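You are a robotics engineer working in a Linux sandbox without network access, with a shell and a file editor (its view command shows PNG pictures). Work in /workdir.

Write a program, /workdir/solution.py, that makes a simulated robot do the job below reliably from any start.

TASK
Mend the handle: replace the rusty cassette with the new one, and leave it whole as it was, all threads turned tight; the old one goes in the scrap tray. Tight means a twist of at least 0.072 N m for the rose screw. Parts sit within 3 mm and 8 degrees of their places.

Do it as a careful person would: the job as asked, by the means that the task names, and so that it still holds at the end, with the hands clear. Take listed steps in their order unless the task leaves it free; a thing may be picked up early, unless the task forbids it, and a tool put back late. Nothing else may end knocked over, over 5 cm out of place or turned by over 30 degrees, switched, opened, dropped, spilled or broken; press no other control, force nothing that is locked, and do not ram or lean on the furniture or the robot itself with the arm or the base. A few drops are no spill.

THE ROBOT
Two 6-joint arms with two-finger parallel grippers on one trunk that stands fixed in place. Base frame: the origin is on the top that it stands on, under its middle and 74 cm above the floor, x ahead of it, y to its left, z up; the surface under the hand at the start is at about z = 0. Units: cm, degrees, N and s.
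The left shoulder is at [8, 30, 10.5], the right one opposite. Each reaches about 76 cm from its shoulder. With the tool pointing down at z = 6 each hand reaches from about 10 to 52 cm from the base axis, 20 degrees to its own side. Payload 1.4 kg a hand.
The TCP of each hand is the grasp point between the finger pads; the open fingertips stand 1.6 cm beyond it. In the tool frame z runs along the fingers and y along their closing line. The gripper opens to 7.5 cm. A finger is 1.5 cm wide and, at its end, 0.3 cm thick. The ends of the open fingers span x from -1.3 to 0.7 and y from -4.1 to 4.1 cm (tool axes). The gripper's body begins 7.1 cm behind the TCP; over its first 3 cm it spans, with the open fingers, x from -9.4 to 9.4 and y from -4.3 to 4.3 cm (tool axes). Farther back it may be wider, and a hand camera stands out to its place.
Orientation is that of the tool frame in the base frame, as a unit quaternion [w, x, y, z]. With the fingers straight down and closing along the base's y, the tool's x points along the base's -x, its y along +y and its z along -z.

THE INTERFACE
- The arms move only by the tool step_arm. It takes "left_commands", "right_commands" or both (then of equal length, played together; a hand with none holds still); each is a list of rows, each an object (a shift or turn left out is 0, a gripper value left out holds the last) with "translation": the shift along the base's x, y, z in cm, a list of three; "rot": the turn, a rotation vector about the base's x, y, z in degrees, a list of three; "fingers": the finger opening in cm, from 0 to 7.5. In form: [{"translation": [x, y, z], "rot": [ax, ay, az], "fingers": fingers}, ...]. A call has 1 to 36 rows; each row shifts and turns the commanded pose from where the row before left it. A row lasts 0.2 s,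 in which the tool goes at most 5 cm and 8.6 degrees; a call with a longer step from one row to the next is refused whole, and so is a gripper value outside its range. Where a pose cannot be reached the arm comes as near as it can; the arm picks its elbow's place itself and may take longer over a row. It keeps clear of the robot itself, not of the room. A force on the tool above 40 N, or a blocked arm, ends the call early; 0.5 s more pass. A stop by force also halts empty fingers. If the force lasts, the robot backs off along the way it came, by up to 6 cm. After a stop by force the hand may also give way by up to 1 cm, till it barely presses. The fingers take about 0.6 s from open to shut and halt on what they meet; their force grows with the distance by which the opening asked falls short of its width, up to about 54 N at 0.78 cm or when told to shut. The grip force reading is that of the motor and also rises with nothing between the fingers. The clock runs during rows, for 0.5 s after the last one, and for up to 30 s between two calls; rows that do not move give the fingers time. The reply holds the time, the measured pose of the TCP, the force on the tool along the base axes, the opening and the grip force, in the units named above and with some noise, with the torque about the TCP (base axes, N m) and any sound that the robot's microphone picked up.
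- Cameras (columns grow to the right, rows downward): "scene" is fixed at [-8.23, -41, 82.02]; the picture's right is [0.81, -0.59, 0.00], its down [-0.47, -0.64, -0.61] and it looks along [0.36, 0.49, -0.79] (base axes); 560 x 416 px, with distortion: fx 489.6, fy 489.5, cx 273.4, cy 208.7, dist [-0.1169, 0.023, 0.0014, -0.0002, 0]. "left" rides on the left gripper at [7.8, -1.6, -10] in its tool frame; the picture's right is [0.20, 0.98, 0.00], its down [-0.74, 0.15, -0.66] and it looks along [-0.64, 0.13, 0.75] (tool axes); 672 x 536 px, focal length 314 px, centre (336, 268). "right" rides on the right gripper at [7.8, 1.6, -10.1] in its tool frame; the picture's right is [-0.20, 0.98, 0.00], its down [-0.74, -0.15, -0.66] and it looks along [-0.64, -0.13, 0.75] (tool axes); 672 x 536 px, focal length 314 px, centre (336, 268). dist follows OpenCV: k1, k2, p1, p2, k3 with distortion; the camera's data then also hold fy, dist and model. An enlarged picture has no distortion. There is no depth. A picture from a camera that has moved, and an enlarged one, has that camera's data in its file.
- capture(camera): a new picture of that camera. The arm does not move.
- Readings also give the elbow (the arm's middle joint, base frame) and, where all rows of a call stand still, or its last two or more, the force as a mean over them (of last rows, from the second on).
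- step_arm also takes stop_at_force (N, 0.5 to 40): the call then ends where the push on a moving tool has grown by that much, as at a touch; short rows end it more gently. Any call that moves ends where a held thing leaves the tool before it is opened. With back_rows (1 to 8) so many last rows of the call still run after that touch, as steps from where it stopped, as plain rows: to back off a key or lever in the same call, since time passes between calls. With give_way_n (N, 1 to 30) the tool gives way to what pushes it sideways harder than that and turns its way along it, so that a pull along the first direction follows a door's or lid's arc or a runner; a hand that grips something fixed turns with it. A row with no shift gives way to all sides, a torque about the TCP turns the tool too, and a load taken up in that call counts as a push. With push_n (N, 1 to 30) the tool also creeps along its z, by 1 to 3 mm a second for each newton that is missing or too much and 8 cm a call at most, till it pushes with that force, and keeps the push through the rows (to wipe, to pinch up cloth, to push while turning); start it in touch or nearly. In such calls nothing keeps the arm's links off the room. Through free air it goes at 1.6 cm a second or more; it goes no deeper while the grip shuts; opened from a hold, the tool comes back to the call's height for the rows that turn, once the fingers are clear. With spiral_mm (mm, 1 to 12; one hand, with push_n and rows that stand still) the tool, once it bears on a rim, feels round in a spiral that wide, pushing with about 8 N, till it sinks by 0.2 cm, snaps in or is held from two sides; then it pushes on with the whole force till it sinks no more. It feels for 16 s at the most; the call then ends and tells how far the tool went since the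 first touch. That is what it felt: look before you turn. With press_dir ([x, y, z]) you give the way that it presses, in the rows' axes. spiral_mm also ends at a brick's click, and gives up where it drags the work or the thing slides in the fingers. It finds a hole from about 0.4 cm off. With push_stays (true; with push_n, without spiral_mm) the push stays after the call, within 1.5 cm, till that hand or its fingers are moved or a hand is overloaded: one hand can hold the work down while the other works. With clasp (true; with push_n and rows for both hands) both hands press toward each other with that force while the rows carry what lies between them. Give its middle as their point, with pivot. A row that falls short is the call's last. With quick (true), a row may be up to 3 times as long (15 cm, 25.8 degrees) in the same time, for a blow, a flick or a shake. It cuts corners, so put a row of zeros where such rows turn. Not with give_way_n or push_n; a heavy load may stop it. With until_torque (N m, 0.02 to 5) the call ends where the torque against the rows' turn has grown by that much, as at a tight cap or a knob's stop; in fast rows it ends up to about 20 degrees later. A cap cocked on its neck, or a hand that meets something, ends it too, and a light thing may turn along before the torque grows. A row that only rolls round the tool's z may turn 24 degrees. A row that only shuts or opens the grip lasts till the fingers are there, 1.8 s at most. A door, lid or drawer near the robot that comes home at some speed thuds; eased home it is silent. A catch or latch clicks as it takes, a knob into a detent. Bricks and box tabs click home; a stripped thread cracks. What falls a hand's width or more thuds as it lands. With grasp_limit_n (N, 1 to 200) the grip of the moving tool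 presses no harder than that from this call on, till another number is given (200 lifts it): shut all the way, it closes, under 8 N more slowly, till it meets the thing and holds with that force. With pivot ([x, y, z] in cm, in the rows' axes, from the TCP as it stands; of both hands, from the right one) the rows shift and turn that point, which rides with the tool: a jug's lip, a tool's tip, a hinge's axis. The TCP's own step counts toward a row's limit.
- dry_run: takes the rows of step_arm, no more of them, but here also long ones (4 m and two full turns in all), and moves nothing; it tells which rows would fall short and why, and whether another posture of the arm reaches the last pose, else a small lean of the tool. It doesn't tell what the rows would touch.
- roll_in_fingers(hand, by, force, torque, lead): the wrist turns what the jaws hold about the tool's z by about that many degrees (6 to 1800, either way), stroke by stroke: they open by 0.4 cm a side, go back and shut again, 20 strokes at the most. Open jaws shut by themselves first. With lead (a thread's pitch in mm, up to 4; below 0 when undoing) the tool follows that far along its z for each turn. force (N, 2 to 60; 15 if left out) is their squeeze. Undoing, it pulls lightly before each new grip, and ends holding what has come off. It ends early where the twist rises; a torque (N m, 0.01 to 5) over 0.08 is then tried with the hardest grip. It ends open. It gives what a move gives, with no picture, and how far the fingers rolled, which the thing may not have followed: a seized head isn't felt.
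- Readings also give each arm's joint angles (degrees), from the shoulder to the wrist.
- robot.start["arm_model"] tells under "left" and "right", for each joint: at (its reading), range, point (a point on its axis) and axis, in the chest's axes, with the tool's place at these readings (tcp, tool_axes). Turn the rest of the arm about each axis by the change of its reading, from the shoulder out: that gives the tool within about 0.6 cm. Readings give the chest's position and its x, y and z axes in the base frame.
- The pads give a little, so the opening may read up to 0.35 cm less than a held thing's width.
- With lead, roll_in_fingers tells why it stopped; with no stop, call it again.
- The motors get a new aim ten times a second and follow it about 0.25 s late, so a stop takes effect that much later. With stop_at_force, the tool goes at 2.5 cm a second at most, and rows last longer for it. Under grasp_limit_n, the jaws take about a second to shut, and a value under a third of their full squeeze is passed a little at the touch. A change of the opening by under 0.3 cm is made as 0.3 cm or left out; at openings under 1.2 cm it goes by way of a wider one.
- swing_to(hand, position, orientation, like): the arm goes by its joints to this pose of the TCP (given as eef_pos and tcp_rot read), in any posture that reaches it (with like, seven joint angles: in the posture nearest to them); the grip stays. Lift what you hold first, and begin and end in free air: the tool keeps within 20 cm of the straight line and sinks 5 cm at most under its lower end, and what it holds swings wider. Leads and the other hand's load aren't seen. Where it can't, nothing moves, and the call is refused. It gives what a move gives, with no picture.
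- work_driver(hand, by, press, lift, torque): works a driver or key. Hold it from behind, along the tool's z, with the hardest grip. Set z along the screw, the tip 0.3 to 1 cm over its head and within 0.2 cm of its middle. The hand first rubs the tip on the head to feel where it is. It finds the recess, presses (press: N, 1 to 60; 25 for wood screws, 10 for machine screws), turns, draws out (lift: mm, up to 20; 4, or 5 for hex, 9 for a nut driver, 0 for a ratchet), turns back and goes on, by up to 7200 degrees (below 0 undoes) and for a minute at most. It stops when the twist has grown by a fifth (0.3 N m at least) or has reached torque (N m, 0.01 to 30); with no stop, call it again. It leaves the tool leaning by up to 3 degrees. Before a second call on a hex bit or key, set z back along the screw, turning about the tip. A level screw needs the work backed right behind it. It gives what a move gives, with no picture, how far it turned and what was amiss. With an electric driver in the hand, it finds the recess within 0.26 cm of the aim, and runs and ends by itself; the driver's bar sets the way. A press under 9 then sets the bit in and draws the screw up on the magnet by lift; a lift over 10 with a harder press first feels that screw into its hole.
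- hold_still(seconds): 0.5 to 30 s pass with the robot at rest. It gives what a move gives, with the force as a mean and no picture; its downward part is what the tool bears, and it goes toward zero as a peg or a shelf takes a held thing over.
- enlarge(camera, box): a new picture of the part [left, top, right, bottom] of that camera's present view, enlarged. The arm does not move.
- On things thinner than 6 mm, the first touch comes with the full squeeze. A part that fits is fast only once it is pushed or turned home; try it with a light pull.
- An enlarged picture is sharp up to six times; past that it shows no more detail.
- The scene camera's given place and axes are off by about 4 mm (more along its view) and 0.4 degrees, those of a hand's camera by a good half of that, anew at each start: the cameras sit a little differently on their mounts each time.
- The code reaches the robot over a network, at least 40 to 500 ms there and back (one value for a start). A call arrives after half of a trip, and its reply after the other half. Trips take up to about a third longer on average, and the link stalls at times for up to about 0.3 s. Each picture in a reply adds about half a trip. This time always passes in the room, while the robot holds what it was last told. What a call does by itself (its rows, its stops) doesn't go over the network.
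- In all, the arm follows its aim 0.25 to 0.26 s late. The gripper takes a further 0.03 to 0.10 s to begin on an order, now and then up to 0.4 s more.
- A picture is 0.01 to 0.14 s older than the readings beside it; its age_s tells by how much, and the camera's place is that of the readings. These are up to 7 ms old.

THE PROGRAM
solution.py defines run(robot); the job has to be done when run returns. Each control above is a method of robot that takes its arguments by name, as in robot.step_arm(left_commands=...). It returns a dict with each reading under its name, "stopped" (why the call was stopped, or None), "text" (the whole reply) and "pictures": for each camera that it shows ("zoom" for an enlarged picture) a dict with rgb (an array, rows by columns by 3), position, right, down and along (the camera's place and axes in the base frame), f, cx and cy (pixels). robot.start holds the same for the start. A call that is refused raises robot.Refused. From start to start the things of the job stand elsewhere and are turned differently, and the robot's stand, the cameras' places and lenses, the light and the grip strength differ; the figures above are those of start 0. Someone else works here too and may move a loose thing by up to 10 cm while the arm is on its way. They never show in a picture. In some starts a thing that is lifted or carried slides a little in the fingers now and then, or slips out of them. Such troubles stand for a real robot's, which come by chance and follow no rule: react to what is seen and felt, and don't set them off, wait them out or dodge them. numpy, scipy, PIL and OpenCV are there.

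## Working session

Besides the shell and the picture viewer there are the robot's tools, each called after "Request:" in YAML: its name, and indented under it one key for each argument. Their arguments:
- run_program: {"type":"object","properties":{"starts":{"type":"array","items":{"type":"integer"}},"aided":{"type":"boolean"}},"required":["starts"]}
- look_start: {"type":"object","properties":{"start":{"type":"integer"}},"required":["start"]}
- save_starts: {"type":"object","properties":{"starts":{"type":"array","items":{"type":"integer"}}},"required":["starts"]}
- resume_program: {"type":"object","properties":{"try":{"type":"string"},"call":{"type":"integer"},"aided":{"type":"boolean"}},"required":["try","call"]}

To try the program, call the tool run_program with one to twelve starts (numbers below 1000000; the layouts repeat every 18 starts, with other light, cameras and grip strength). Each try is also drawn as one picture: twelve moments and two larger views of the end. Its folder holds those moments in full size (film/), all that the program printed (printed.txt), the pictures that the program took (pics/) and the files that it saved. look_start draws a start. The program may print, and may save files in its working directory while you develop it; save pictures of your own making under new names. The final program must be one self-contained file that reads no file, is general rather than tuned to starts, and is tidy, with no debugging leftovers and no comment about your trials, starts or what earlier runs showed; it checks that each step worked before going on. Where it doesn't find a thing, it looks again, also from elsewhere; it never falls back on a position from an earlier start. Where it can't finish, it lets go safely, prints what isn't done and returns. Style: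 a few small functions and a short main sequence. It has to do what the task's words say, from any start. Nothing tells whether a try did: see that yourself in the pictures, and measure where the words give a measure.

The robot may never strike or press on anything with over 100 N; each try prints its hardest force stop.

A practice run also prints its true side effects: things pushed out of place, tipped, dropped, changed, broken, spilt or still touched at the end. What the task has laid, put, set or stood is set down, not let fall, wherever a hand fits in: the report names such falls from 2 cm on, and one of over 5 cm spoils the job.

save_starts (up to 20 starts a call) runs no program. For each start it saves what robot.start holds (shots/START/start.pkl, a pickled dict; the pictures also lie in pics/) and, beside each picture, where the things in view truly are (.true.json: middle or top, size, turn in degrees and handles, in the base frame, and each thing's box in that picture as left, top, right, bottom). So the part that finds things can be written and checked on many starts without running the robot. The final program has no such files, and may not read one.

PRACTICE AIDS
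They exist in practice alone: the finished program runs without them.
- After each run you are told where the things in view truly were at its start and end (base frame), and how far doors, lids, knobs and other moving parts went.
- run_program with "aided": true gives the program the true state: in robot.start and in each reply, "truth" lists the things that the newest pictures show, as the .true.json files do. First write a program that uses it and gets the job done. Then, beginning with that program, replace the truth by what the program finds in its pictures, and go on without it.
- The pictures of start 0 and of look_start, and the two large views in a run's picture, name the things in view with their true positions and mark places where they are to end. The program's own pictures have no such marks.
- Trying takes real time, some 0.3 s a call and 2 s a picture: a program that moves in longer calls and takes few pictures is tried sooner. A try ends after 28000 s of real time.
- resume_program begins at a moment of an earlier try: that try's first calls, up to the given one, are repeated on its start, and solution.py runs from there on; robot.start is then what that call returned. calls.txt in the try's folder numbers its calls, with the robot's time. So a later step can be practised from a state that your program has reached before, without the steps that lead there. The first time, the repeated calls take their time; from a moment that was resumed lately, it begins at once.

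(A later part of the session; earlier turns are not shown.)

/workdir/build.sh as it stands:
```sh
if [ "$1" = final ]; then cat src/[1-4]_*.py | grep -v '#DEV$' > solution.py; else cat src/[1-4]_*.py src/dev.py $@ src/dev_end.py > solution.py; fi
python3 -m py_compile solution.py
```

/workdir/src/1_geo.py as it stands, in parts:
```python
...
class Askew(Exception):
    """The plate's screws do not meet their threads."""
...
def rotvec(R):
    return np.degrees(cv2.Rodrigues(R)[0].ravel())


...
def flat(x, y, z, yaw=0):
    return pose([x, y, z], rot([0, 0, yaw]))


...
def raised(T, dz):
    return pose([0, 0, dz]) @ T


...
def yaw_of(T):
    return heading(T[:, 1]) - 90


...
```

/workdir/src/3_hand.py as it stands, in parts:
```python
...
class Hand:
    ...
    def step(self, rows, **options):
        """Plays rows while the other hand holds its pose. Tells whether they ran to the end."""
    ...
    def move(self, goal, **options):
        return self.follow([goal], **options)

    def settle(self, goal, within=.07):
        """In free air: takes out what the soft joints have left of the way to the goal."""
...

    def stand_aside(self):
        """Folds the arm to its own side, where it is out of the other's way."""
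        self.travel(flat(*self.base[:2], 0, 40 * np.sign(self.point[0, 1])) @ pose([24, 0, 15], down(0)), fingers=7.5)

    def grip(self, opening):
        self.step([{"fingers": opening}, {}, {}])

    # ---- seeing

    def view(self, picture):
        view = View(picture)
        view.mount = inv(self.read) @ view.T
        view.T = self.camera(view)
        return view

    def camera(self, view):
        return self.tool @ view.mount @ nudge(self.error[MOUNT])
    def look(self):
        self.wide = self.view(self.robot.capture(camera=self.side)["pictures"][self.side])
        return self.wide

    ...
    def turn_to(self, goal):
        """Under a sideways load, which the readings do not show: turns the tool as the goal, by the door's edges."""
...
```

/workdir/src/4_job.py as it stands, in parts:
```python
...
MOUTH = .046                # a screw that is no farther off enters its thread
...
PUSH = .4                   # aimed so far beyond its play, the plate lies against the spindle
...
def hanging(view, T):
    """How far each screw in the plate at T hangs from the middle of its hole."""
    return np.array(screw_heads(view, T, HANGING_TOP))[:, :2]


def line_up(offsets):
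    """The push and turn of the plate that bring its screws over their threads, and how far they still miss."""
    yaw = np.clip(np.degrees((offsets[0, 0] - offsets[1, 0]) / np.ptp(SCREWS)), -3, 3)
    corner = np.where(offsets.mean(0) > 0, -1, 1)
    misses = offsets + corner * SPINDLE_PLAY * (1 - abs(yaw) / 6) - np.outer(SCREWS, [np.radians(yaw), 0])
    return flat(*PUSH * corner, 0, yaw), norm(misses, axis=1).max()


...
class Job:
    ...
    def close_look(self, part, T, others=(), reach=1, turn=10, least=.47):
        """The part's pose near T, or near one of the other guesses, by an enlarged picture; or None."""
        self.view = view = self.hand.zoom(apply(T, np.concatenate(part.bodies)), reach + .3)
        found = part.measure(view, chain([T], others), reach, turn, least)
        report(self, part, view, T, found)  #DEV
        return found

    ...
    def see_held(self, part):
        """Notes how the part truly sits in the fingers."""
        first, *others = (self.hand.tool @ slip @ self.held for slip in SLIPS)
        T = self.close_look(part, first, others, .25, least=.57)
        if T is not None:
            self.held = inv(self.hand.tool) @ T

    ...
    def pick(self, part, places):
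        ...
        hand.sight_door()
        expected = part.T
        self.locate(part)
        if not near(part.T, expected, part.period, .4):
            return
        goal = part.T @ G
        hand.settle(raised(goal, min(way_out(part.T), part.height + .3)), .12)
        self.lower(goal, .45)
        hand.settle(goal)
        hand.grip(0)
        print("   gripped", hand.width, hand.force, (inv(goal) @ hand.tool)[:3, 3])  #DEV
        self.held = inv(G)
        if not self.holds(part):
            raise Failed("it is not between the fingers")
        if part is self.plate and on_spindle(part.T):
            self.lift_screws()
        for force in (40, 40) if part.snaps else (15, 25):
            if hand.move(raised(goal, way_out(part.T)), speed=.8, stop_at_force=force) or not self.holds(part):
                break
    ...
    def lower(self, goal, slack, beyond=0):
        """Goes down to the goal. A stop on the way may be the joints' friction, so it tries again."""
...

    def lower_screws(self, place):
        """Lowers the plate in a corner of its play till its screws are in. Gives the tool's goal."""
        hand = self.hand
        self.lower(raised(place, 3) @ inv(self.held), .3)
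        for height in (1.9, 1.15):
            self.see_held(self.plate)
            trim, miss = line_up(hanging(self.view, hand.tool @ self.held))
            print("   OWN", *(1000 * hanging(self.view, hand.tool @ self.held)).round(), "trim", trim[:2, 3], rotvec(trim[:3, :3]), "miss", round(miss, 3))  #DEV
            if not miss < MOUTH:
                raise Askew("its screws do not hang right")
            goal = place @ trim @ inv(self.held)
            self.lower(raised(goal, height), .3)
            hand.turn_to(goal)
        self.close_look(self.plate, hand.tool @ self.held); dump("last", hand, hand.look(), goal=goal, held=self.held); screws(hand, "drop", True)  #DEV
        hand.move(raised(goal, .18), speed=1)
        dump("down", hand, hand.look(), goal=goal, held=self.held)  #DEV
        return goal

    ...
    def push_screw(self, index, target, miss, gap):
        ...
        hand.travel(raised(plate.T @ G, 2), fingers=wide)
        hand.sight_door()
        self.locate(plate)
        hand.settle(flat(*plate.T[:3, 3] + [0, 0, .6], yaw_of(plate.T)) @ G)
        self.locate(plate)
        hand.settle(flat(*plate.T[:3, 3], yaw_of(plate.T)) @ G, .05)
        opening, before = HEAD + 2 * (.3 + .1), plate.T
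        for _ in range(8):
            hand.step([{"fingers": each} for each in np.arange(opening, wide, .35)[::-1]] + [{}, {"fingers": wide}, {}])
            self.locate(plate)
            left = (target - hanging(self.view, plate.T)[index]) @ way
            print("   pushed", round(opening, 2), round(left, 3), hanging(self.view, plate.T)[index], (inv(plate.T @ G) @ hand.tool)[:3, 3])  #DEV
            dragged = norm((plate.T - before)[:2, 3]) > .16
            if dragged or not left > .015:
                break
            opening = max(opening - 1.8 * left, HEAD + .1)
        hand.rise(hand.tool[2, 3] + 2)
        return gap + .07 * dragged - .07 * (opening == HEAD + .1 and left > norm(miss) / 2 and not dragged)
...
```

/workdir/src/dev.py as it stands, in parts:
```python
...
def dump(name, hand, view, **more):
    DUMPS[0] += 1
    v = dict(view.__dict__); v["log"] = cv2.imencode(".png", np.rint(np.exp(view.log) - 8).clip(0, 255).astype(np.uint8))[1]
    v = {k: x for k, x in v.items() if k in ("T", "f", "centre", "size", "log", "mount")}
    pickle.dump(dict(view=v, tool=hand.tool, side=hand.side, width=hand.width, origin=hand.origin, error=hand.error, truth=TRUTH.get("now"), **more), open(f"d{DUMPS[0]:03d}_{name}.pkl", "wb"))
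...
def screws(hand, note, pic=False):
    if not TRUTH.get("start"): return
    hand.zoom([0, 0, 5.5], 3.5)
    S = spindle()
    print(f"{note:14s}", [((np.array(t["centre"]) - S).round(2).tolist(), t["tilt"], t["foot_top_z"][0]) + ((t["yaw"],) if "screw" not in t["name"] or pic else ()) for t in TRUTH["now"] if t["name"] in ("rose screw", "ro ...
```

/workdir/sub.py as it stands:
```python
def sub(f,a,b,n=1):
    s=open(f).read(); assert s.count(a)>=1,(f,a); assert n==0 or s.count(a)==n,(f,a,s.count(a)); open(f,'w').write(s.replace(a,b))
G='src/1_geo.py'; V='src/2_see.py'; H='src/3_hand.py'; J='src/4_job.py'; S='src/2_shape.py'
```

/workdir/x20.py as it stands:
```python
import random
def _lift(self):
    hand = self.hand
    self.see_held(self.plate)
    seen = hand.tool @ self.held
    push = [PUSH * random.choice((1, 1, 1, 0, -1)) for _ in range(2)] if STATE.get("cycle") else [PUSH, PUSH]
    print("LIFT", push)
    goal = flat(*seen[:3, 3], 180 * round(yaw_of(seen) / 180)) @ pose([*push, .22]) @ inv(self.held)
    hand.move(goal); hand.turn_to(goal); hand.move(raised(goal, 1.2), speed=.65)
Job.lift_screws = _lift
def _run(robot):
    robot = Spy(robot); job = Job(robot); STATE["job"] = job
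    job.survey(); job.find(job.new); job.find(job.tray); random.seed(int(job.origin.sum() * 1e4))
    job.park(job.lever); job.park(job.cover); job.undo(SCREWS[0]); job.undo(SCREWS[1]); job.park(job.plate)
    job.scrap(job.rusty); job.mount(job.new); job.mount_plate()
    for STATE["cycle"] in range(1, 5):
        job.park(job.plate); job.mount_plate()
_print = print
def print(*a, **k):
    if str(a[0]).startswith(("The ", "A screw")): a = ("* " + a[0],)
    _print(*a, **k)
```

```bash
cd /workdir; for s in 1 12 3; do grep -h DRIFT runs/124_start$s/log.txt | sed 's/\.0//g' | head -12; echo; done; grep -n -A14 "OWN \[ 58. -25" runs/123_start12/log.txt | cut -c1-200
```

```text
DRIFT 0 1 1 1 17 21 13 9 8 8 -0 8 -33 -50 -17 -34
DRIFT 1 1 -1 -1 0 -8 4 4 -4 -4 0 1 -8 0 33 8
DRIFT 2 1 -1 -1 8 8 -4 -0 0 0 -0 -4 -8 8 33 16
DRIFT 3 1 -1 -1 4 4 -8 4 8 -4 -4 4 -8 8 25 8
DRIFT 1 0 -1 -1 -0 -4 4 -0 0 4 -0 -4 -8 0 25 0
DRIFT 2 0 -1 -1 9 4 -0 0 -0 -0 0 -0 -8 0 17 8
DRIFT 3 0 1 -1 0 -0 0 -0 -1 -0 -0 0 -17 0 8 0
DRIFT 0 0 1 -1 5 -0 4 0 4 8 4 4 -17 0 8 0
DRIFT 2 1 -1 1 4 4 0 0 0 0 -4 -0 0 -17 25 -8
DRIFT 3 1 -1 1 -0 0 -0 4 0 -4 -0 4 8 -8 17 -8
DRIFT 0 1 -1 1 0 -0 0 0 -0 4 -4 -4 8 0 17 -8
DRIFT 1 1 -1 1 -0 4 4 -0 -0 4 0 0 8 0 25 -8

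DRIFT 0 1 1 1 -0 0 4 -0 -4 -0 0 0 33 -42 -117 0
DRIFT 1 1 1 1 0 -0 -5 0 8 0 -3 -0 33 -42 -117 0
DRIFT 2 1 1 1 -1 0 0 -0 4 -0 -9 0 25 -42 -108 0
DRIFT 3 1 1 1 9 -0 -5 0 0 -0 -0 0 25 -42 -117 0
DRIFT 1 0 1 1 -0 -0 0 0 0 0 -1 -0 33 -42 -117 0
DRIFT 2 0 1 1 -0 0 0 0 5 -0 -5 0 33 -42 -117 0
DRIFT 3 0 1 1 -0 -0 4 0 -4 0 -0 -0 33 -42 -117 0
DRIFT 0 0 1 1 5 0 -9 0 4 0 4 0 33 -42 -117 0
DRIFT 2 1 1 1 -8 -0 5 -0 4 0 -0 0 41 -42 -117 0
DRIFT 3 1 1 1 -8 0 4 0 -0 -0 0 0 42 -42 -117 0
DRIFT 0 1 1 1 0 -0 -0 0 0 0 0 0 42 -42 -125 0
DRIFT 1 1 1 1 -0 -0 0 -0 0 0 -0 -0 42 -42 -125 0

DRIFT 0 1 1 1 4 -0 -4 0 -0 0 -0 -0 -242 -50 -242 -117
DRIFT 1 1 1 1 0 0 5 0 -5 -0 4 0 -242 -50 -242 -117
DRIFT 2 1 1 1 0 0 -4 -0 4 -0 -4 0 -233 -50 -242 -117
DRIFT 3 1 1 1 4 -0 -0 -0 0 4 0 -4 -233 -50 -250 -117
DRIFT 1 0 1 1 -5 0 5 0 -0 4 0 -0 -233 -50 -242 -117
DRIFT 2 0 1 1 0 -4 -0 4 0 -4 0 4 -233 -42 -242 -117
DRIFT 3 0 1 1 -4 -0 4 -4 0 4 0 0 -233 -42 -242 -117
DRIFT 0 0 1 1 0 -0 0 0 0 0 -8 -4 -225 -42 -250 -117
DRIFT 2 1 1 1 4 4 4 0 -4 -0 0 -4 -233 -50 -258 -117
DRIFT 3 1 1 1 -0 4 4 -4 -4 4 4 -0 -233 -50 -250 -117
DRIFT 0 1 1 1 0 0 -4 -0 -4 -0 4 -4 -225 -42 -250 -117
DRIFT 1 1 1 1 -0 4 4 -4 0 4 -8 -4 -233 -50 -250 -117

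382:   OWN [ 58. -25.] [ 42. -42.] trim [-0.4  0.4] [0.   0.   0.25] miss 0.018
383-   lowered [ 2.1 -0.8 -0.2] [ 0.28 -0.26  0.06] [-1.07 -0.81  0.65]
384-   turn 4 read [ 0.28 -0.26  1.96] bend [ 0.12 -0.05  0.01 -0.1  -0.3  -0.09] turn [ 1.17  1.12 -0.56] [ 2.1 -0.8 -0.2]
385-   turn 4 read [ 0.29 -0.31  1.9 ] bend [ 0.11 -0.03 -0.   -0.12 -0.37 -0.01] turn [0.3  0.6  0.04] [ 2.8 -0.5 -0.8]
386-   turn 4 read [ 0.3  -0.32  1.9 ] bend [ 0.12 -0.02 -0.   -0.12 -0.4   0.02] turn [0.38 0.3  0.04] [-0.3 -2.1 -1.7]
387-   turn 4 read [ 0.34 -0.34  1.83] bend [ 0.09 -0.    0.   -0.11 -0.44  0.03] turn [ 0.01 -0.46 -0.35] [ 0.3 -1.7 -1.7]
388-   turn 4 read [ 0.32 -0.3   1.84] bend [ 0.08 -0.06  0.01 -0.13 -0.38 -0.04] turn [-0.17 -0.22 -0.27] [ 2.  -1.6 -1. ]
389-   turn 4 read [ 0.34 -0.34  1.88] bend [ 0.07 -0.   -0.02 -0.14 -0.29  0.08] turn [-0.35  0.    0.07] [ 2.7 -1.1 -1.3]
390-   see plate [-0.12  0.12  6.4 ] 0 -> [-0.01 -0.02 -0.02] [-0.   0.1  0. ] 0.77 | err [-0.1  0.1  0.1] 0 
391-   OWN [25.  0.] [  8. -25.] trim [-0.4  0.4] [0.   0.   0.27] miss 0.044
392-   lowered [ 1.7 -2.2  1. ] [ 0.3  -0.29  0.09] [ 0.11 -0.01 -0.03]
393-   turn 4 read [ 0.3  -0.29  1.24] bend [ 0.12 -0.07  0.03 -0.11 -0.34 -0.13] turn [0.   0.35 0.16] [ 1.7 -2.2  1. ]
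394-   turn 4 read [ 0.29 -0.33  1.16] bend [ 0.1  -0.05 -0.   -0.11 -0.36 -0.08] turn [-0.01  0.02  0.1 ] [ 0.8 -1.2 -0.7]
395-   see plate [-0.12  0.07  5.66] 0 -> [0.02 0.03 0.03] [ 0.  -0.1 -0. ] 0.78 | err [-0.1  0.1  0.1] 0 
396-drop           [([0.0, 0.0, 4.0], 0, 3.5, -90.0), ([0.0, 0.0, 6.1], 0, 5.6, -90.0), ([0.0, 1.9, 5.4], 0, 4.0, 35.0), ([0.0, -1.8, 5.4], 0, 4.0, 90.0)] [ 0.8 -1.2 -0.7]
```

```bash
cd /workdir && grep -n -B26 -m3 DRIFT runs/124_start1/log.txt | cut -c1-170 | head -64
```

```text
112-   to [-6.44 14.44  3.5 ] -225 yaw -30 435.5 call 223
113-   carry [11.3 12.8 12.8 11.3 10.4 10.4 10.4 10.4 10.4 10.4 10.4  8.9  8.9  8.9  8.9  8.9  8.   8.   8.   8.   8. ]
114-   door left 3 of 3 1.8 [ 0.08 -0.07  0.1 ] [-0.2  -0.14 -0.06]
115-   see plate [-6.24 14.28  6.87] -225 -> [-0.01  0.03 -0.03] [ 0.1  0.7 -0.6] 0.84 | err [0.1 0.  0.1] 0 
116-   lowered [0.6 0.  2.4] [-0.   -0.   -0.01] [0.02 0.09 0.04]
117-   see plate [-6.44 14.44  3.5 ] -225 -> [-0.06 -0.    0.05] [-0.1  0.2  0.1] 0.95 | err [-0.  -0.1  0. ] 0 
118-=== STEP 9 bring after call 233 t 453.1
119-PLAN plate left yaw -30 lean 0 453.1 call 233
120-   door left 4 of 4 2.8 [ 0.07 -0.01 -0.01] [ 0.07 -0.09  0.12]
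121-   see plate [-6.5  14.44  3.55] -225 -> [ 0.09  0.03 -0.01] [ 0.1 -0.   0.5] 0.95 | err [ 0.1 -0.   0. ] 1 
122-   lowered [ 0.6 -0.1 -0.2] [ 0.06 -0.11  0.11] [-0.   -0.08 -0.11]
123-   gripped 4.88 [-0.16 -0.21 -0.11] [ 0.07 -0.03 -0.01]
124-   lifted 4.88 [-0.3 -0.3 -1.2] [0.07 0.07 0.25]
125-   to [0.  0.  4.5] -180 yaw 15 461.5 call 241
126-   carry [ 8.   8.   8.   8.9  8.9 10.7 10.7 10.7 10.7 10.7 10.7 10.7 10.7 10.7 10.7 10.7 10.7 11.  11.3 11.3 13.1 13.1 13.1 11.3]
127-   door left 4 of 4 2.4 [ 0.06 -0.    0.1 ] [ 0.12 -0.14  0.13]
128-   see plate [0.13 0.43 9.49] -180 -> [ 0.11  0.   -0.02] [-0.2 -0.1 -0.3] 0.9 | err [0.  0.  0.1] -0 
129-   lowered [-1.2  2.3 -1.5] [-0.08 -0.13  0.1 ] [-0.01  0.13  0.17]
130-   see plate [-0.08 -0.13  7.6 ] -180 -> [0.   0.05 0.01] [ 0.3 -0.1 -0. ] 0.89 | err [-0.1 -0.1  0. ] 0 
131-   see plate [-0.13 -0.13  6.78] -180 -> [-0.01 -0.01  0.01] [-0.2  0.1 -0. ] 0.86 | err [-0.1 -0.1  0.1] -0 
132-   turn 4 read [0.24 0.23 2.28] bend [ 0.12  0.1   0.02  0.24 -0.22  0.16] turn [-1.41  1.17 -0.09] [1.2 2.4 0.2]
133-   turn 4 read [0.25 0.26 2.06] bend [ 0.11  0.11 -0.    0.22 -0.24  0.16] turn [-0.26  0.26 -0.09] [ 0.9  1.1 -0.1]
134-   turn 4 read [0.29 0.28 2.16] bend [ 0.07  0.08 -0.    0.19 -0.23  0.16] turn [ 0.05 -0.18 -0.1 ] [ 0.2  1.9 -1.7]
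135-   see plate [-0.14 -0.14  6.67] -180 -> [ 0.    0.01 -0.04] [ 0.1 -0.  -0. ] 0.84 | err [-0.1 -0.1  0. ] -0 
136-   see plate [-0.16 -0.14  6.25] -180 -> [ 0.01 -0.    0.  ] [-0.1  0.   0. ] 0.83 | err [-0.2 -0.1  0.1] -0 
137-   see plate [-0.1  -0.07  7.53] -180 -> [ 0.02 -0.    0.04] [ 0.  -0.1  0. ] 0.87 | err [-0.1 -0.1  0.1] -0 
138:DRIFT 0 1 1 1 17.0 21.0 13.0 9.0 8.0 8.0 -0.0 8.0 -33.0 -50.0 -17.0 -34.0
139-   see plate [0.21 0.16 7.61] -180 -> [ 0.   -0.01 -0.01] [-0.1  0.  -0. ] 0.89 | err [0.2 0.1 0.1] 0 
140-   turn 4 read [-0.19 -0.24  3.11] bend [-0.13 -0.12 -0.01  0.1   0.09 -0.1 ] turn [-0.04 -0.02 -0.31] [-1.1 -1.6 -0.8]
141-   see plate [0.21 0.15 7.6 ] -180 -> [-0. -0. -0.] [-0.  0. -0.] 0.88 | err [0.2 0.1 0.1] 0 
142-   see plate [0.2  0.16 7.17] -179 -> [-0.    0.01  0.  ] [ 0.  -0.1  0. ] 0.87 | err [0.2 0.2 0.1] 1 
143-   see plate [-0.04 -0.03  7.45] -180 -> [-0.02 -0.01  0.01] [0. 0. 0.] 0.84 | err [-0.1 -0.   0.1] -0 
144:DRIFT 1 1 -1 -1 0.0 -8.0 4.0 4.0 -4.0 -4.0 0.0 1.0 -8.0 0.0 33.0 8.0
145-   see plate [0.24 0.16 7.38] -180 -> [-0.03  0.01 -0.01] [0.1 0.2 0. ] 0.85 | err [0.2 0.2 0.1] 0 
146-   turn 4 read [-0.16 -0.24  2.88] bend [-0.12 -0.15 -0.03  0.03  0.12 -0.08] turn [-0.05 -0.07 -0.09] [ 0.3 -2.2  0.1]
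147-   see plate [0.21 0.17 7.37] -180 -> [-0.01 -0.   -0.01] [-0.  0.  0.] 0.84 | err [0.2 0.2 0.1] 0 
148-   see plate [0.19 0.14 7.04] -180 -> [ 0.03  0.02 -0.03] [-0.  -0.2  0. ] 0.84 | err [0.2 0.2 0. ] 0 
149-   see plate [-0.01  0.01  7.52] -180 -> [ 0.02 -0.03  0.04] [ 0.  -0.1 -0. ] 0.87 | err [ 0.  -0.   0.1] 0 
150:DRIFT 2 1 -1 -1 8.0 8.0 -4.0 -0.0 0.0 0.0 -0.0 -4.0 -8.0 8.0 33.0 16.0
```

```bash
cd /workdir && cat > t75.py <<'E'
import glob, re, sys, numpy as np
num = lambda s: np.array([float(x) for x in re.findall(r"-?\d+\.?\d*(?:e-?\d+)?|nan", s)])
np.set_printoptions(precision=2, suppress=True, linewidth=200)
rows = []
for f in sorted(sum((glob.glob(f"runs/{r}_start*/log.txt") for r in sys.argv[1:]), [])):
    L = open(f).read().split("\n"); last = None
    for i, l in enumerate(L):
        if l.startswith("   OWN"):
            if last is not None and i - last < 11:
                a, b = num(L[last]), num(l); T = [num(x) for x in L[last:i] if x.startswith("   turn")]
                d = (b[:4] - a[:4]).reshape(2, 2).mean(0) * np.sign(a[4:6])
                rows.append((d.mean(), f.split("/")[1], d, len(T), T[0][10:13], np.sum([np.linalg.norm(t[10:12]) for t in T]), a[:4]))
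            last = i
rows.sort(key=lambda r: -r[0])
for r in rows[:14] + rows[-8:]: print(*r[1:])
D = np.array([(r[0], r[3], np.linalg.norm(r[4][:2]), abs(r[4][2]), r[5], abs(r[6]).mean()) for r in rows]); print(len(D), np.corrcoef(D.T)[0])
for run in sorted({r[1] for r in rows}): print(run, [round(r[0]) for r in rows if r[1] == run], end="; ")
E
python3 t75.py 123 122 | cut -c1-1500
```

```text
123_start1 [29. 29.] 3 [-0.8   0.99 -0.32] 2.110484146910855 [-50. -16. -17.   0.]
123_start12 [33.5 21. ] 6 [ 1.17  1.12 -0.56] 3.8627670472728535 [ 58. -25.  42. -42.]
122_start12 [25. 21.] 4 [ 1.21  0.68 -0.71] 2.553493912039974 [  8. -25.   8. -42.]
123_start0 [16.5 29. ] 3 [-0.96 -0.9   0.52] 1.8171805905020455 [  42.   33. -125.   50.]
123_start0 [25.  20.5] 4 [ 1.12  0.96 -0.01] 2.36752380829299 [ 42. -41.   0. -25.]
123_start16 [20.5 25. ] 6 [-0.73  0.83 -0.21] 2.752095549193682 [-33. -25. -33. -17.]
123_start3 [12.  29.5] 3 [-0.95 -0.56  0.39] 1.75447073605127 [-33.  33. -33.  42.]
123_start3 [16.5 25. ] 4 [-0.91 -0.33  0.15] 2.436685076821987 [-33.  25. -33.  33.]
122_start5 [21. 17.] 3 [ 0.4  1.  -0. ] 1.7860420658168412 [ 25. -17.   0.   8.]
122_start5 [21.  16.5] 4 [ 1.23  1.26 -0.02] 2.8608659175319424 [ 17. -50.  50. -33.]
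123_start3 [21.  16.5] 6 [ 0.56  0.93 -0.47] 3.4503327322192563 [ -8. -25.  67. -33.]
123_start7 [16.5 21. ] 4 [ 0.72  0.76 -0.06] 1.8805804457072715 [-25.   8. -33.  33.]
122_start4 [21. 12.] 4 [ 0.96 -1.03 -0.22] 2.2400145671987324 [-42. -58. -42. -50.]
122_start10 [12.5 17. ] 3 [ 1.    0.45 -0.11] 1.6763176193620708 [ -8. -17.  17. -17.]
123_start10 [-4.   3.5] 4 [-0.79  0.67 -0.26] 1.7910095508705373 [17. 25. 42. 41.]
122_start12 [-3.5 -0. ] 3 [-0.89 -0.61  0.47] 1.7516745492271113 [ 16.  50. -17.  67.]
122_start10 [-8.  4.] 4 [ 0.64  0.   -0.3 ] 1.2791028421567976 [-33. -67. -17. -75.]
122_start15 [-4.  0.] 5 [ 0.37 -0.66 -0.41] 1.777607229265109 [-125.  -25.    8.  -33.]
123_start16 [-4. -0.] 3 [ 0.96  1.18 -0.34] 1.9971198274117532 [-58.  58. -33.  67.]
122_start8 [-0.5 -4. ] 6 [ 0.98  1.32 -0.28] 3.4589495369547563 [-33.  25. -50.  33.]
123_start5 [-4.  -0.5] 5 [ 0.62 -0.79  0.33] 2.577770272730529 [  8. -33. -67. -41.]
123_start13 [-4. -4.] 3 [ 0.5  -0.27 -0.47] 1.1247170382711487 [-50. -67. -50. -67.]
135 [ 1.   -0.01  0.24  0.1   0.24 -0.17]
122_start0 [14, 12, 12, 10, 10]; 122_start1 [10, 8, 6, 6, 6, 4, 2, 0]; 122_start10 [15, 10, 4, 4, 2, 0, 0, -2]; 122_start12 [23, 11, 2, 0, 0, 0, -2]; 122_start13 [13, 8, 4, 2, 0]; 122_start15 [12, 6, 4, 2, 2, 2, 0, -2]; 122_start16 [12, 10, 4, 2, 0, 0, 0]; 122_start4 [16, 12, 4, 4, 2]; 122_start5 [19, 19, 7, 7, 6, 4]; 122_start6 [11, 8, 4, 2, 2]; 122_start8 [2, 0, 0, 0, -2]; 123_start0 [23, 23, 10, 2, 0]; 123_start1 [29, 10, 10, 4, 4, 2, 2]; 123_start10 [6, 4, 2, 0, 0]; 123_start12 [27, 2, 0]; 123_start13 [14, 14, 2, 2, 2, -4]; 123_start16 [23, 11, 6, 2, 0, 0, -2]; 123_start3 [21, 21, 19, 10, 4, 3]; 123_start4 [14, 9, 2, 2, 2]; 123_start5 [6, 4, 2, 2, -2]; 123_start6 [8, 6, 6, 2, 0]; 123_start7 [19, 6, 4, 0, 0, 0, 0]; 123_start9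 [7, 6, 2, 2, 0]; 
```

```bash
cd /workdir && python3 - <<'E'
import re, numpy as np
num = lambda s: np.array([float(x) for x in re.findall(r"-?\d+\.?\d*(?:e-?\d+)?|nan", s)])
np.set_printoptions(precision=2, suppress=True, linewidth=200)
for s in (1, 13):
    L = open(f"runs/124_start{s}/log.txt").read().split("\n"); T = []
    k0 = max(i for i, l in enumerate(L) if l.startswith("   to "))
    for l in L[k0:]:
        if l.startswith("   turn"): T.append(num(l))
        if l.startswith("DRIFT"):
            d = num(l); print(s, d[0], d[2:4], len(T), "read", T[0][1:3], "bend", T[0][4:6], "turn", T[0][10:13], "drift", d[4:6], d[6:8], d[8:10]); T = []
E
```

```text
1 0.0 [1. 1.] 3 read [0.24 0.23] bend [0.12 0.1 ] turn [-1.41  1.17 -0.09] drift [17. 21.] [13.  9.] [8. 8.]
1 1.0 [-1. -1.] 1 read [-0.19 -0.24] bend [-0.13 -0.12] turn [-0.04 -0.02 -0.31] drift [ 0. -8.] [4. 4.] [-4. -4.]
1 2.0 [-1. -1.] 1 read [-0.16 -0.24] bend [-0.12 -0.15] turn [-0.05 -0.07 -0.09] drift [8. 8.] [-4. -0.] [0. 0.]
1 3.0 [-1. -1.] 1 read [-0.09 -0.16] bend [-0.1 -0.1] turn [-0.2   0.04 -0.25] drift [4. 4.] [-8.  4.] [ 8. -4.]
1 1.0 [-1. -1.] 4 read [-0.14 -0.22] bend [-0.14 -0.15] turn [ 0.03 -0.44  0.01] drift [-0. -4.] [ 4. -0.] [0. 4.]
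1 2.0 [-1. -1.] 6 read [-0.16 -0.22] bend [-0.14 -0.17] turn [ 0.5  -0.8   0.16] drift [9. 4.] [-0.  0.] [-0. -0.]
1 3.0 [ 1. -1.] 3 read [ 0.24 -0.14] bend [ 0.  -0.1] turn [ 0.25  0.81 -0.18] drift [ 0. -0.] [ 0. -0.] [-1. -0.]
1 0.0 [ 1. -1.] 5 read [ 0.22 -0.31] bend [ 0.12 -0.04] turn [ 0.75  0.79 -0.08] drift [ 5. -0.] [4. 0.] [4. 8.]
1 2.0 [-1.  1.] 3 read [-0.33  0.3 ] bend [0.   0.05] turn [-0.49 -0.43 -0.27] drift [4. 4.] [0. 0.] [0. 0.]
1 3.0 [-1.  1.] 3 read [-0.26  0.17] bend [0.02 0.03] turn [-0.91 -0.44 -0.13] drift [-0.  0.] [-0.  4.] [ 0. -4.]
1 0.0 [-1.  1.] 4 read [-0.27  0.33] bend [-0.05  0.01] turn [-0.84 -0.67  0.34] drift [ 0. -0.] [0. 0.] [-0.  4.]
1 1.0 [-1.  1.] 2 read [-0.27  0.32] bend [-0.09 -0.01] turn [-1.05 -1.11 -0.27] drift [-0.  4.] [ 4. -0.] [-0.  4.]
1 3.0 [-1. -1.] 4 read [-0.04 -0.17] bend [-0.09 -0.12] turn [ 0.44 -0.14 -0.47] drift [-4.  4.] [ 4. -0.] [-4. -0.]
1 0.0 [-1. -1.] 6 read [-0.2  -0.26] bend [-0.12 -0.13] turn [-0.12 -0.69 -0.07] drift [-0.  4.] [0. 0.] [ 0. -0.]
1 1.0 [-1. -1.] 3 read [-0.14 -0.21] bend [-0.15 -0.15] turn [ 0.15 -0.41 -0.53] drift [ 0. -0.] [ 0. -0.] [-0. -0.]
1 2.0 [-1. -1.] 4 read [-0.17 -0.26] bend [-0.1  -0.12] turn [ 0.13 -0.22 -0.1 ] drift [1. 8.] [ 4. -8.] [-1.  4.]
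1 0.0 [-1. -1.] 5 read [-0.19 -0.22] bend [-0.12 -0.18] turn [ 0.62 -0.61 -0.43] drift [5. 4.] [-0.  0.] [-4. -0.]
1 1.0 [-1.  1.] 2 read [-0.26  0.36] bend [-0.07 -0.01] turn [-1.2  -0.89  0.03] drift [-4. -0.] [1. 0.] [4. 8.]
1 2.0 [-1. -1.] 2 read [-0.18 -0.26] bend [-0.12 -0.14] turn [ 0.09 -0.42 -0.45] drift [4. 4.] [-5. -4.] [5. 4.]
1 3.0 [-1. -1.] 4 read [-0.09 -0.14] bend [-0.13 -0.13] turn [-0.38 -0.29 -0.33] drift [0. 8.] [ 4. -4.] [-4. -0.]
13 0.0 [1. 1.] 3 read [-0.3  -0.21] bend [-0.02 -0.17] turn [ 0.37 -1.06 -0.1 ] drift [-0.  0.] [0. 0.] [-0. -4.]
13 1.0 [1. 1.] 3 read [-0.35 -0.17] bend [-0.   -0.13] turn [ 0.74 -1.06 -0.27] drift [-4.  0.] [ 4. -0.] [-4.  0.]
13 2.0 [1. 1.] 6 read [-0.32 -0.24] bend [-0.01 -0.14] turn [-0.11 -0.48  0.05] drift [ 0. -0.] [-4.  0.] [ 4. -0.]
13 3.0 [1. 1.] 3 read [-0.21 -0.09] bend [-0.   -0.12] turn [ 0.37 -0.78 -0.11] drift [-4.  0.] [ 0. -0.] [-0.  0.]
13 1.0 [1. 1.] 4 read [-0.33 -0.16] bend [-0.01 -0.15] turn [ 0.29 -0.87 -0.24] drift [-0.  0.] [-4. -0.] [4. 0.]
13 2.0 [1. 1.] 2 read [-0.33 -0.17] bend [-0.   -0.17] turn [ 0.35 -0.62  0.09] drift [ 0. -4.] [-0.  4.] [-0. -0.]
13 3.0 [1. 1.] 3 read [-0.22 -0.13] bend [ 0.01 -0.12] turn [ 0.04 -0.33 -0.2 ] drift [ 0. -0.] [-0.  0.] [ 0. -4.]
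13 0.0 [1. 1.] 6 read [-0.31 -0.23] bend [-0.01 -0.12] turn [ 0.4  -0.99 -0.04] drift [-4.  4.] [ 8. -0.] [-4.  0.]
13 2.0 [1. 1.] 3 read [-0.28 -0.29] bend [-0.02 -0.09] turn [ 0.36 -0.82 -0.1 ] drift [-4. -0.] [-0.  0.] [0. 0.]
13 3.0 [1. 1.] 2 read [-0.23 -0.15] bend [-0.01 -0.13] turn [ 0.37 -0.43 -0.01] drift [4. 0.] [-0.  0.] [0. 0.]
13 0.0 [1. 1.] 3 read [-0.34 -0.22] bend [ 0.   -0.17] turn [ 0.53 -0.55  0.  ] drift [0. 0.] [ 0. -0.] [0. 0.]
13 1.0 [1. 1.] 3 read [-0.29 -0.22] bend [-0.03 -0.13] turn [ 0.31 -0.92 -0.3 ] drift [-0.  0.] [-0. -0.] [ 0. -4.]
13 3.0 [1. 1.] 3 read [-0.19 -0.09] bend [-0.01 -0.12] turn [ 0.46 -0.81  0.08] drift [-4. -4.] [4. 0.] [1. 0.]
13 0.0 [1. 1.] 5 read [-0.35 -0.28] bend [-0.02 -0.11] turn [ 0.59 -0.64  0.06] drift [0. 0.] [ 4. -0.] [-0.  0.]
13 1.0 [1. 1.] 4 read [-0.3  -0.21] bend [-0.01 -0.13] turn [ 0.8  -1.21 -0.36] drift [-0. -0.] [0. 0.] [ 0. -4.]
13 2.0 [1. 1.] 3 read [-0.28 -0.27] bend [ 0.01 -0.09] turn [ 0.44 -0.89 -0.23] drift [0. 4.] [-0. -4.] [-0.  0.]
13 0.0 [1. 1.] 4 read [-0.26 -0.27] bend [-0.01 -0.1 ] turn [ 0.29 -0.33  0.03] drift [-1. -0.] [5. 0.] [-0. -0.]
13 1.0 [1. 1.] 3 read [-0.32 -0.23] bend [-0.02 -0.13] turn [ 0.25 -1.   -0.04] drift [ 0. -0.] [4. 0.] [-0. -4.]
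13 2.0 [1. 1.] 3 read [-0.28 -0.26] bend [-0.02 -0.13] turn [ 0.47 -0.65 -0.04] drift [-0.  0.] [ 0. -0.] [-0.  0.]
13 3.0 [1. 1.] 5 read [-0.22 -0.13] bend [ 0.01 -0.13] turn [ 0.34 -0.44 -0.13] drift [4. 1.] [-0. -1.] [0. 1.]
```

```bash
cd /workdir && cat > e3.py <<'E'
from sub import *
s = open(J).read()
a = s.index("    def lower_screws(self, place):"); b = s.index("        self.close_look(self.plate, hand.tool @ self.held); dump(")
s = s[:a] + '''    def plate_trim(self):
        """The push and turn that the plate in the fingers needs."""
        self.see_held(self.plate)
        trim, miss = line_up(hanging(self.view, self.hand.tool @ self.held))
        print("   OWN", *(1000 * hanging(self.view, self.hand.tool @ self.held)).round(), "trim", trim[:2, 3], rotvec(trim[:3, :3]), "miss", round(miss, 3))  #DEV
        if not miss < MOUTH:
            raise Askew("its screws do not hang right")
        return trim

    def lower_screws(self, place):
        """Lowers the plate, eases it into a corner of its play, and lets its screws in. Gives the tool's goal."""
        hand, done = self.hand, np.eye(4)
        self.lower(raised(place, 3) @ inv(self.held), .3)
        yaw = yaw_of(self.plate_trim())
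        self.lower(raised(place, 1.3) @ flat(0, 0, 0, yaw) @ inv(self.held), .2)
        for _ in range(4):
            trim = self.plate_trim()
            if norm((trim - done)[:2, 3]) < PUSH and abs(yaw_of(trim) - yaw_of(done)) < .5:
                break
            goal, done = place @ trim @ inv(self.held), trim
            hand.move(raised(goal, 1.15), speed=.05)
            hand.turn_to(goal)
''' + s[b:]
s = s.replace('''        self.close_look(self.plate, hand.tool @ self.held); dump("last", hand, hand.look(), goal=goal, held=self.held); screws(hand, "drop", True)  #DEV\n''', '''        print("   LAND", done[:2, 3], round(yaw_of(done), 2))  #DEV\n''')
s = s.replace('''        dump("down", hand, hand.look(), goal=goal, held=self.held)  #DEV\n''', "")
open(J, "w").write(s)
sub(J, '''        hand.settle(goal)
        hand.grip(0)
''', '''        hand.settle(goal)
        hand.squeeze(2 * part.radius - .4, then=0)
''')
sub(J, '''            hand.step([{"fingers": each} for each in np.arange(opening, wide, .35)[::-1]] + [{}, {"fingers": wide}, {}])
''', '''            hand.squeeze(opening, then=wide)
''')
sub(H, '''    # ---- seeing
''', '''    def squeeze(self, opening, then):
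        """Closes so slowly that the fingers do not jolt what they meet, and then goes to another opening."""
        rows = [{"fingers": each} for each in np.arange(opening, self.width - .2, .32)[::-1]]
        self.step(rows + [{}, {"fingers": then}, {}, {}])

    # ---- seeing
''')
E
python3 e3.py; cat > t76.py <<'E'
# landings with the late push
import glob, re, sys, numpy as np
num = lambda s: np.array([float(x) for x in re.findall(r"-?\d+\.?\d*(?:e-?\d+)?|nan", s)])
np.set_printoptions(precision=1, suppress=True, linewidth=200)
rows = []; pushes = 0
for f in sorted(sum((glob.glob(f"runs/{r}_start*/log.txt") for r in sys.argv[1:]), [])):
    cur = None; hang = None
    for l in open(f):
        if l.startswith("   HANG"): pushes += hang is not None and cur is None; hang = num(l); cur = None
        if l.startswith("   OWN"):
            if cur is None: cur = dict(run=f.split("/")[1].replace("_start", "/"), hang=hang, own=[], out="?"); rows.append(cur)
            cur["own"].append(num(l))
        if cur is None or cur["out"] != "?": continue
        if "do not hang right." in l: cur["out"] = "rej"
        if "in the way" in l: cur["out"] = "WAY"; cur = None
        if l.startswith("HEADS"): cur["out"] = "ok" if np.all(np.linalg.norm(num(l)[1:].reshape(2, 3), axis=1) < .12) else "MISS"
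        if l.startswith(("HEADS", "=== STEP")): hang = None
print({k: sum(r["out"] == k for r in rows) for k in ("ok", "MISS", "rej", "WAY", "?")}, "pushes", pushes, "looks", np.bincount([len(r["own"]) for r in rows]))
for r in rows:
    if r["out"] != "ok": print(r["run"], r["out"], None if r["hang"] is None else r["hang"][:4], *[o[:4] for o in r["own"]], r["own"][-1][-1])
own = lambda r, k: r["own"][k][:4].reshape(2, 2)
d = np.array([own(r, 0) - r["hang"][:4].reshape(2, 2) for r in rows if r["hang"] is not None]); print("park->1", d.mean((0, 1)), "common", d.mean(1).std(0), "diff", (d[:, 0] - d[:, 1]).std(0) / 2)
for k in (1, 2):
    d = np.array([(own(r, k) - own(r, k - 1)) * np.sign(r["own"][k - 1][4:6]) for r in rows if len(r["own"]) > k]).mean(1); print(k, "->", k + 1, len(d), d.mean(0), d.std(0), d.max(0))
print("final miss", 1000 * np.percentile([r["own"][-1][-1] for r in rows if r["out"] in ("ok", "MISS")], [25, 50, 75, 90, 100]))
E
sed -i 's/range(1, 5)/range(1, 4)/' x20.py; sh build.sh x20.py
```

```text
(no output)
```

Request:
run_program:
  starts: [0,1,3,4,7,10,12,13,16]
  aided: true

```text
start 0: the program ran to its end; ended at 1279 s after 703 calls; force stops 0; side effects: none; picture: runs/125_start0/film.png
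truly, at the start (base frame, cm): rose cover middle [23.0, -12.5, 4.8], turned -90.0 degrees; door lever middle [23.0, -7.6, 8.1], turned -90.0 degrees; handle scrap top [33.6, 15.8, 0.4], turned -76.0 degrees; scrap tray middle [33.6, 15.8, 1.1], turned -76.0 degrees; door handle leaflet middle [54.1, 4.1, 13.3], turned -96.0 degrees; cross screwdriver middle [12.7, 7.0, 1.5], turned -109.0 degrees
truly, at the end (base frame, cm): new cassette middle [23.0, -12.5, 4.0], turned -89.0 degrees; rose plate middle [23.0, -12.5, 4.9], turned -89.0 degrees; rose screw middle [23.0, -10.7, 4.7], turned -145.0 degrees; rose screw middle [23.0, -14.3, 4.7], turned -2.0 degrees; rose cover middle [19.0, -5.5, 4.8], turned -90.0 degrees; door lever middle [17.5, -15.6, 2.8], turned -91.0 degrees; rusty cassette middle [33.0, 16.3, 0.9], turned -60.0 degrees; handle scrap top [33.6, 15.8, 0.4], turned -76.0 degrees; cross screwdriver middle [12.7, 7.0, 1.5], turned -109.0 degrees; scrap tray middle [33.6, 15.8, 1.1], turned -76.0 degrees; door handle leaflet middle [54.1, 4.1, 13.3], turned -96.0 degrees
RESULT ended 1278.0

start 1: the program ran to its end; ended at 1157 s after 740 calls; force stops 0; side effects: none; picture: runs/125_start1/film.png
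truly, at the start (base frame, cm): new cassette middle [22.5, -20.5, 0.5], turned 69.0 degrees; rose cover middle [28.0, -2.5, 4.8], turned -90.0 degrees; door lever middle [28.0, 2.4, 8.1], turned -90.0 degrees; handle scrap top [38.5, 27.8, 0.4], turned -76.0 degrees; scrap tray middle [38.5, 27.8, 1.1], turned -76.0 degrees; cross screwdriver middle [19.6, 22.6, 1.5], turned -113.0 degrees; door handle leaflet middle [57.5, -4.6, 13.3], turned -97.0 degrees
truly, at the end (base frame, cm): new cassette middle [28.0, -2.5, 4.0], turned 90.0 degrees; rose plate middle [28.0, -2.5, 4.9], turned -90.0 degrees; rose screw middle [28.0, -0.7, 4.7], turned -153.0 degrees; rose screw middle [28.0, -4.3, 4.7], turned 171.0 degrees; rose cover middle [24.0, 4.6, 4.8], turned -90.0 degrees; door lever middle [22.4, -5.5, 2.8], turned -90.0 degrees; rusty cassette middle [37.6, 27.9, 0.9], turned 0.0 degrees; handle scrap top [38.5, 27.8, 0.4], turned -76.0 degrees; cross screwdriver middle [19.6, 22.6, 1.5], turned -113.0 degrees; door handle leaflet middle [57.5, -4.6, 13.3], turned -97.0 degrees; scrap tray middle [38.5, 27.8, 1.1], turned -76.0 degrees
RESULT ended 1156.4

start 3: the program ran to its end; ended at 1058 s after 598 calls; force stops 0; side effects: none; picture: runs/125_start3/film.png
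truly, at the start (base frame, cm): new cassette middle [31.5, -44.4, 0.5], turned -88.0 degrees; rose cover middle [23.0, -17.5, 4.8], turned -90.0 degrees; door lever middle [23.0, -12.6, 8.1], turned -90.0 degrees; scrap tray middle [31.2, 17.5, 1.1], turned -98.0 degrees; door handle leaflet middle [53.7, -8.4, 13.3], turned -101.0 degrees; cross screwdriver middle [11.0, 10.6, 1.5], turned -94.0 degrees
truly, at the end (base frame, cm): new cassette middle [23.0, -17.5, 4.0], turned -90.0 degrees; rose plate middle [23.0, -17.5, 4.9], turned -89.0 degrees; rose screw middle [23.0, -15.7, 4.7], turned -9.0 degrees; rose screw middle [23.0, -19.3, 4.7], turned 73.0 degrees; rose cover middle [19.0, -10.5, 4.8], turned -90.0 degrees; door lever middle [17.3, -20.6, 2.8], turned -90.0 degrees; rusty cassette middle [29.8, 17.9, 0.9], turned -31.0 degrees; scrap tray middle [31.2, 17.5, 1.1], turned -98.0 degrees; cross screwdriver middle [11.0, 10.6, 1.5], turned -94.0 degrees; door handle leaflet middle [53.7, -8.4, 13.3], turned -101.0 degrees
RESULT ended 1056.8

start 4: the program ran to its end; ended at 1405 s after 810 calls; force stops 0; side effects: none; picture: runs/125_start4/film.png
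truly, at the start (base frame, cm): new cassette middle [13.8, -6.8, 0.5], turned -51.0 degrees; rose cover middle [28.0, -2.5, 4.8], turned -90.0 degrees; door lever middle [28.0, 2.4, 8.1], turned -90.0 degrees; handle scrap top [36.3, 20.9, 0.4], turned -111.0 degrees; scrap tray middle [36.3, 20.9, 1.1], turned -111.0 degrees; cross screwdriver middle [21.3, 31.2, 1.5], turned -109.0 degrees; door handle leaflet middle [57.9, 0.4, 13.3], turned -80.0 degrees
truly, at the end (base frame, cm): new cassette middle [28.0, -2.5, 4.0], turned -91.0 degrees; rose plate middle [28.0, -2.5, 4.9], turned -90.0 degrees; rose screw middle [28.0, -0.7, 4.7], turned -105.0 degrees; rose screw middle [28.0, -4.3, 4.7], turned 13.0 degrees; rose cover middle [23.9, 4.4, 4.8], turned -90.0 degrees; door lever middle [33.7, -5.7, 2.8], turned -90.0 degrees; rusty cassette middle [35.4, 21.3, 0.9], turned -120.0 degrees; handle scrap top [36.3, 20.9, 0.4], turned -111.0 degrees; cross screwdriver middle [21.3, 31.2, 1.5], turned -109.0 degrees; scrap tray middle [36.3, 20.9, 1.1], turned -111.0 degrees; door handle leaflet middle [57.9, 0.4, 13.3], turned -80.0 degrees
RESULT ended 1404.0

start 7: the program ran to its end; ended at 1095 s after 595 calls; force stops 0; side effects: none; picture: runs/125_start7/film.png
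truly, at the start (base frame, cm): new cassette middle [17.6, -20.1, 0.5], turned 5.0 degrees; rose cover middle [33.0, -7.5, 4.8], turned -90.0 degrees; door lever middle [33.0, -2.6, 8.1], turned -90.0 degrees; handle scrap top [45.1, 23.2, 0.4], turned -109.0 degrees; scrap tray middle [45.1, 23.2, 1.1], turned -109.0 degrees; cross screwdriver middle [18.9, 16.7, 1.5], turned -115.0 degrees; door handle leaflet middle [64.3, -7.8, 13.3], turned -86.0 degrees
truly, at the end (base frame, cm): new cassette middle [33.0, -7.5, 4.0], turned 90.0 degrees; rose plate middle [33.0, -7.5, 4.9], turned -90.0 degrees; rose screw middle [33.0, -5.7, 4.7], turned 55.0 degrees; rose screw middle [33.0, -9.3, 4.7], turned 6.0 degrees; rose cover middle [29.1, -0.5, 4.8], turned -90.0 degrees; door lever middle [27.6, -10.7, 2.8], turned -90.0 degrees; rusty cassette middle [44.4, 23.2, 0.9], turned -30.0 degrees; handle scrap top [45.1, 23.2, 0.4], turned -109.0 degrees; cross screwdriver middle [18.9, 16.7, 1.5], turned -115.0 degrees; scrap tray middle [45.1, 23.2, 1.1], turned -109.0 degrees; door handle leaflet middle [64.3, -7.8, 13.3], turned -86.0 degrees
RESULT ended 1093.7

start 10: the program ran to its end; ended at 1170 s after 683 calls; force stops 0; side effects: none; picture: runs/125_start10/film.png
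truly, at the start (base frame, cm): new cassette middle [16.9, -7.6, 0.5], turned 165.0 degrees; rose cover middle [33.0, -12.5, 4.8], turned -90.0 degrees; door lever middle [33.0, -7.6, 8.1], turned -90.0 degrees; handle scrap top [43.0, 19.4, 0.4], turned -69.0 degrees; scrap tray middle [43.0, 19.4, 1.1], turned -69.0 degrees; cross screwdriver middle [26.5, 20.7, 1.5], turned -103.0 degrees; door handle leaflet middle [64.8, -12.9, 13.3], turned -83.0 degrees
truly, at the end (base frame, cm): new cassette middle [33.0, -12.5, 4.0], turned 90.0 degrees; rose plate middle [33.0, -12.5, 4.9], turned -90.0 degrees; rose screw middle [33.0, -10.7, 4.7], turned -91.0 degrees; rose screw middle [33.0, -14.3, 4.7], turned 160.0 degrees; rose cover middle [28.8, -5.5, 4.8], turned -60.0 degrees; door lever middle [27.4, -15.7, 2.8], turned -91.0 degrees; rusty cassette middle [42.2, 19.7, 0.9], turned -60.0 degrees; handle scrap top [43.0, 19.4, 0.4], turned -69.0 degrees; cross screwdriver middle [26.5, 20.7, 1.5], turned -103.0 degrees; door handle leaflet middle [64.8, -12.9, 13.3], turned -83.0 degrees; scrap tray middle [43.0, 19.4, 1.1], turned -69.0 degrees
RESULT ended 1169.4

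start 12: the program ran to its end; ended at 1046 s after 653 calls; force stops 0; side effects: none; picture: runs/125_start12/film.png
truly, at the start (base frame, cm): new cassette middle [32.7, -25.4, 0.5], turned -123.0 degrees; rose cover middle [23.0, -22.5, 4.8], turned -90.0 degrees; door lever middle [23.0, -17.6, 8.1], turned -90.0 degrees; handle scrap top [33.5, 0.7, 0.4], turned -90.0 degrees; door handle leaflet middle [57.0, -5.0, 13.3], turned -84.0 degrees; scrap tray middle [33.5, 0.7, 1.1], turned -90.0 degrees; cross screwdriver middle [15.1, 4.8, 1.5], turned -84.0 degrees
truly, at the end (base frame, cm): new cassette middle [23.0, -22.5, 4.0], turned -90.0 degrees; rose plate middle [23.0, -22.5, 4.9], turned -90.0 degrees; rose screw middle [23.0, -20.7, 4.7], turned 66.0 degrees; rose screw middle [23.0, -24.3, 4.7], turned 88.0 degrees; rose cover middle [19.0, -15.5, 4.8], turned -60.0 degrees; door lever middle [17.3, -25.6, 2.8], turned -90.0 degrees; rusty cassette middle [32.7, -0.2, 0.9], turned -60.0 degrees; handle scrap top [33.5, 0.7, 0.4], turned -90.0 degrees; scrap tray middle [33.5, 0.7, 1.1], turned -90.0 degrees; cross screwdriver middle [15.1, 4.8, 1.5], turned -84.0 degrees; door handle leaflet middle [57.0, -5.0, 13.3], turned -84.0 degrees
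RESULT ended 1045.5

start 13: the program ran to its end; ended at 996 s after 593 calls; force stops 0; side effects: none; picture: runs/125_start13/film.png
truly, at the start (base frame, cm): new cassette middle [19.1, -21.5, 0.5], turned -31.0 degrees; rose cover middle [33.0, -17.5, 4.8], turned -90.0 degrees; door lever middle [33.0, -12.6, 8.1], turned -90.0 degrees; handle scrap top [41.1, 14.9, 0.4], turned -70.0 degrees; scrap tray middle [41.1, 14.9, 1.1], turned -70.0 degrees; cross screwdriver middle [25.4, 8.9, 1.5], turned -102.0 degrees; door handle leaflet middle [64.3, -5.1, 13.3], turned -91.0 degrees
truly, at the end (base frame, cm): new cassette middle [33.0, -17.5, 4.0], turned -90.0 degrees; rose plate middle [33.0, -17.5, 4.9], turned -91.0 degrees; rose screw middle [33.0, -15.7, 4.7], turned 171.0 degrees; rose screw middle [33.0, -19.3, 4.7], turned 47.0 degrees; rose cover middle [29.1, -10.4, 4.8], turned -60.0 degrees; door lever middle [38.7, -20.6, 2.8], turned -90.0 degrees; rusty cassette middle [40.9, 14.6, 0.9], turned -60.0 degrees; handle scrap top [41.1, 14.9, 0.4], turned -70.0 degrees; cross screwdriver middle [25.4, 8.9, 1.5], turned -102.0 degrees; door handle leaflet middle [64.3, -5.1, 13.3], turned -91.0 degrees; scrap tray middle [41.1, 14.9, 1.1], turned -70.0 degrees
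RESULT ended 994.9

start 16: the program ran to its end; ended at 1155 s after 586 calls; force stops 0; side effects: none; picture: runs/125_start16/film.png
truly, at the start (base frame, cm): new cassette middle [38.4, -22.4, 0.5], turned 113.0 degrees; rose cover middle [33.0, 2.5, 4.8], turned -90.0 degrees; door lever middle [33.0, 7.4, 8.1], turned -90.0 degrees; handle scrap top [49.2, 31.5, 0.4], turned -104.0 degrees; scrap tray middle [49.2, 31.5, 1.1], turned -104.0 degrees; cross screwdriver middle [20.4, 26.7, 1.5], turned -63.0 degrees; door handle leaflet middle [60.8, -1.0, 13.3], turned -98.0 degrees
truly, at the end (base frame, cm): new cassette middle [33.0, 2.5, 4.0], turned 90.0 degrees; rose plate middle [33.0, 2.5, 4.9], turned -89.0 degrees; rose screw middle [33.0, 4.3, 4.7], turned 51.0 degrees; rose screw middle [33.0, 0.7, 4.7], turned 102.0 degrees; rose cover middle [32.9, 14.3, 4.8], turned -30.0 degrees; door lever middle [27.4, -0.5, 2.8], turned -90.0 degrees; rusty cassette middle [48.3, 31.6, 0.9], turned -60.0 degrees; handle scrap top [49.2, 31.5, 0.4], turned -104.0 degrees; door handle leaflet middle [60.8, -1.0, 13.3], turned -98.0 degrees; cross screwdriver middle [20.4, 26.7, 1.5], turned -63.0 degrees; scrap tray middle [49.2, 31.5, 1.1], turned -104.0 degrees
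RESULT ended 1153.8
```

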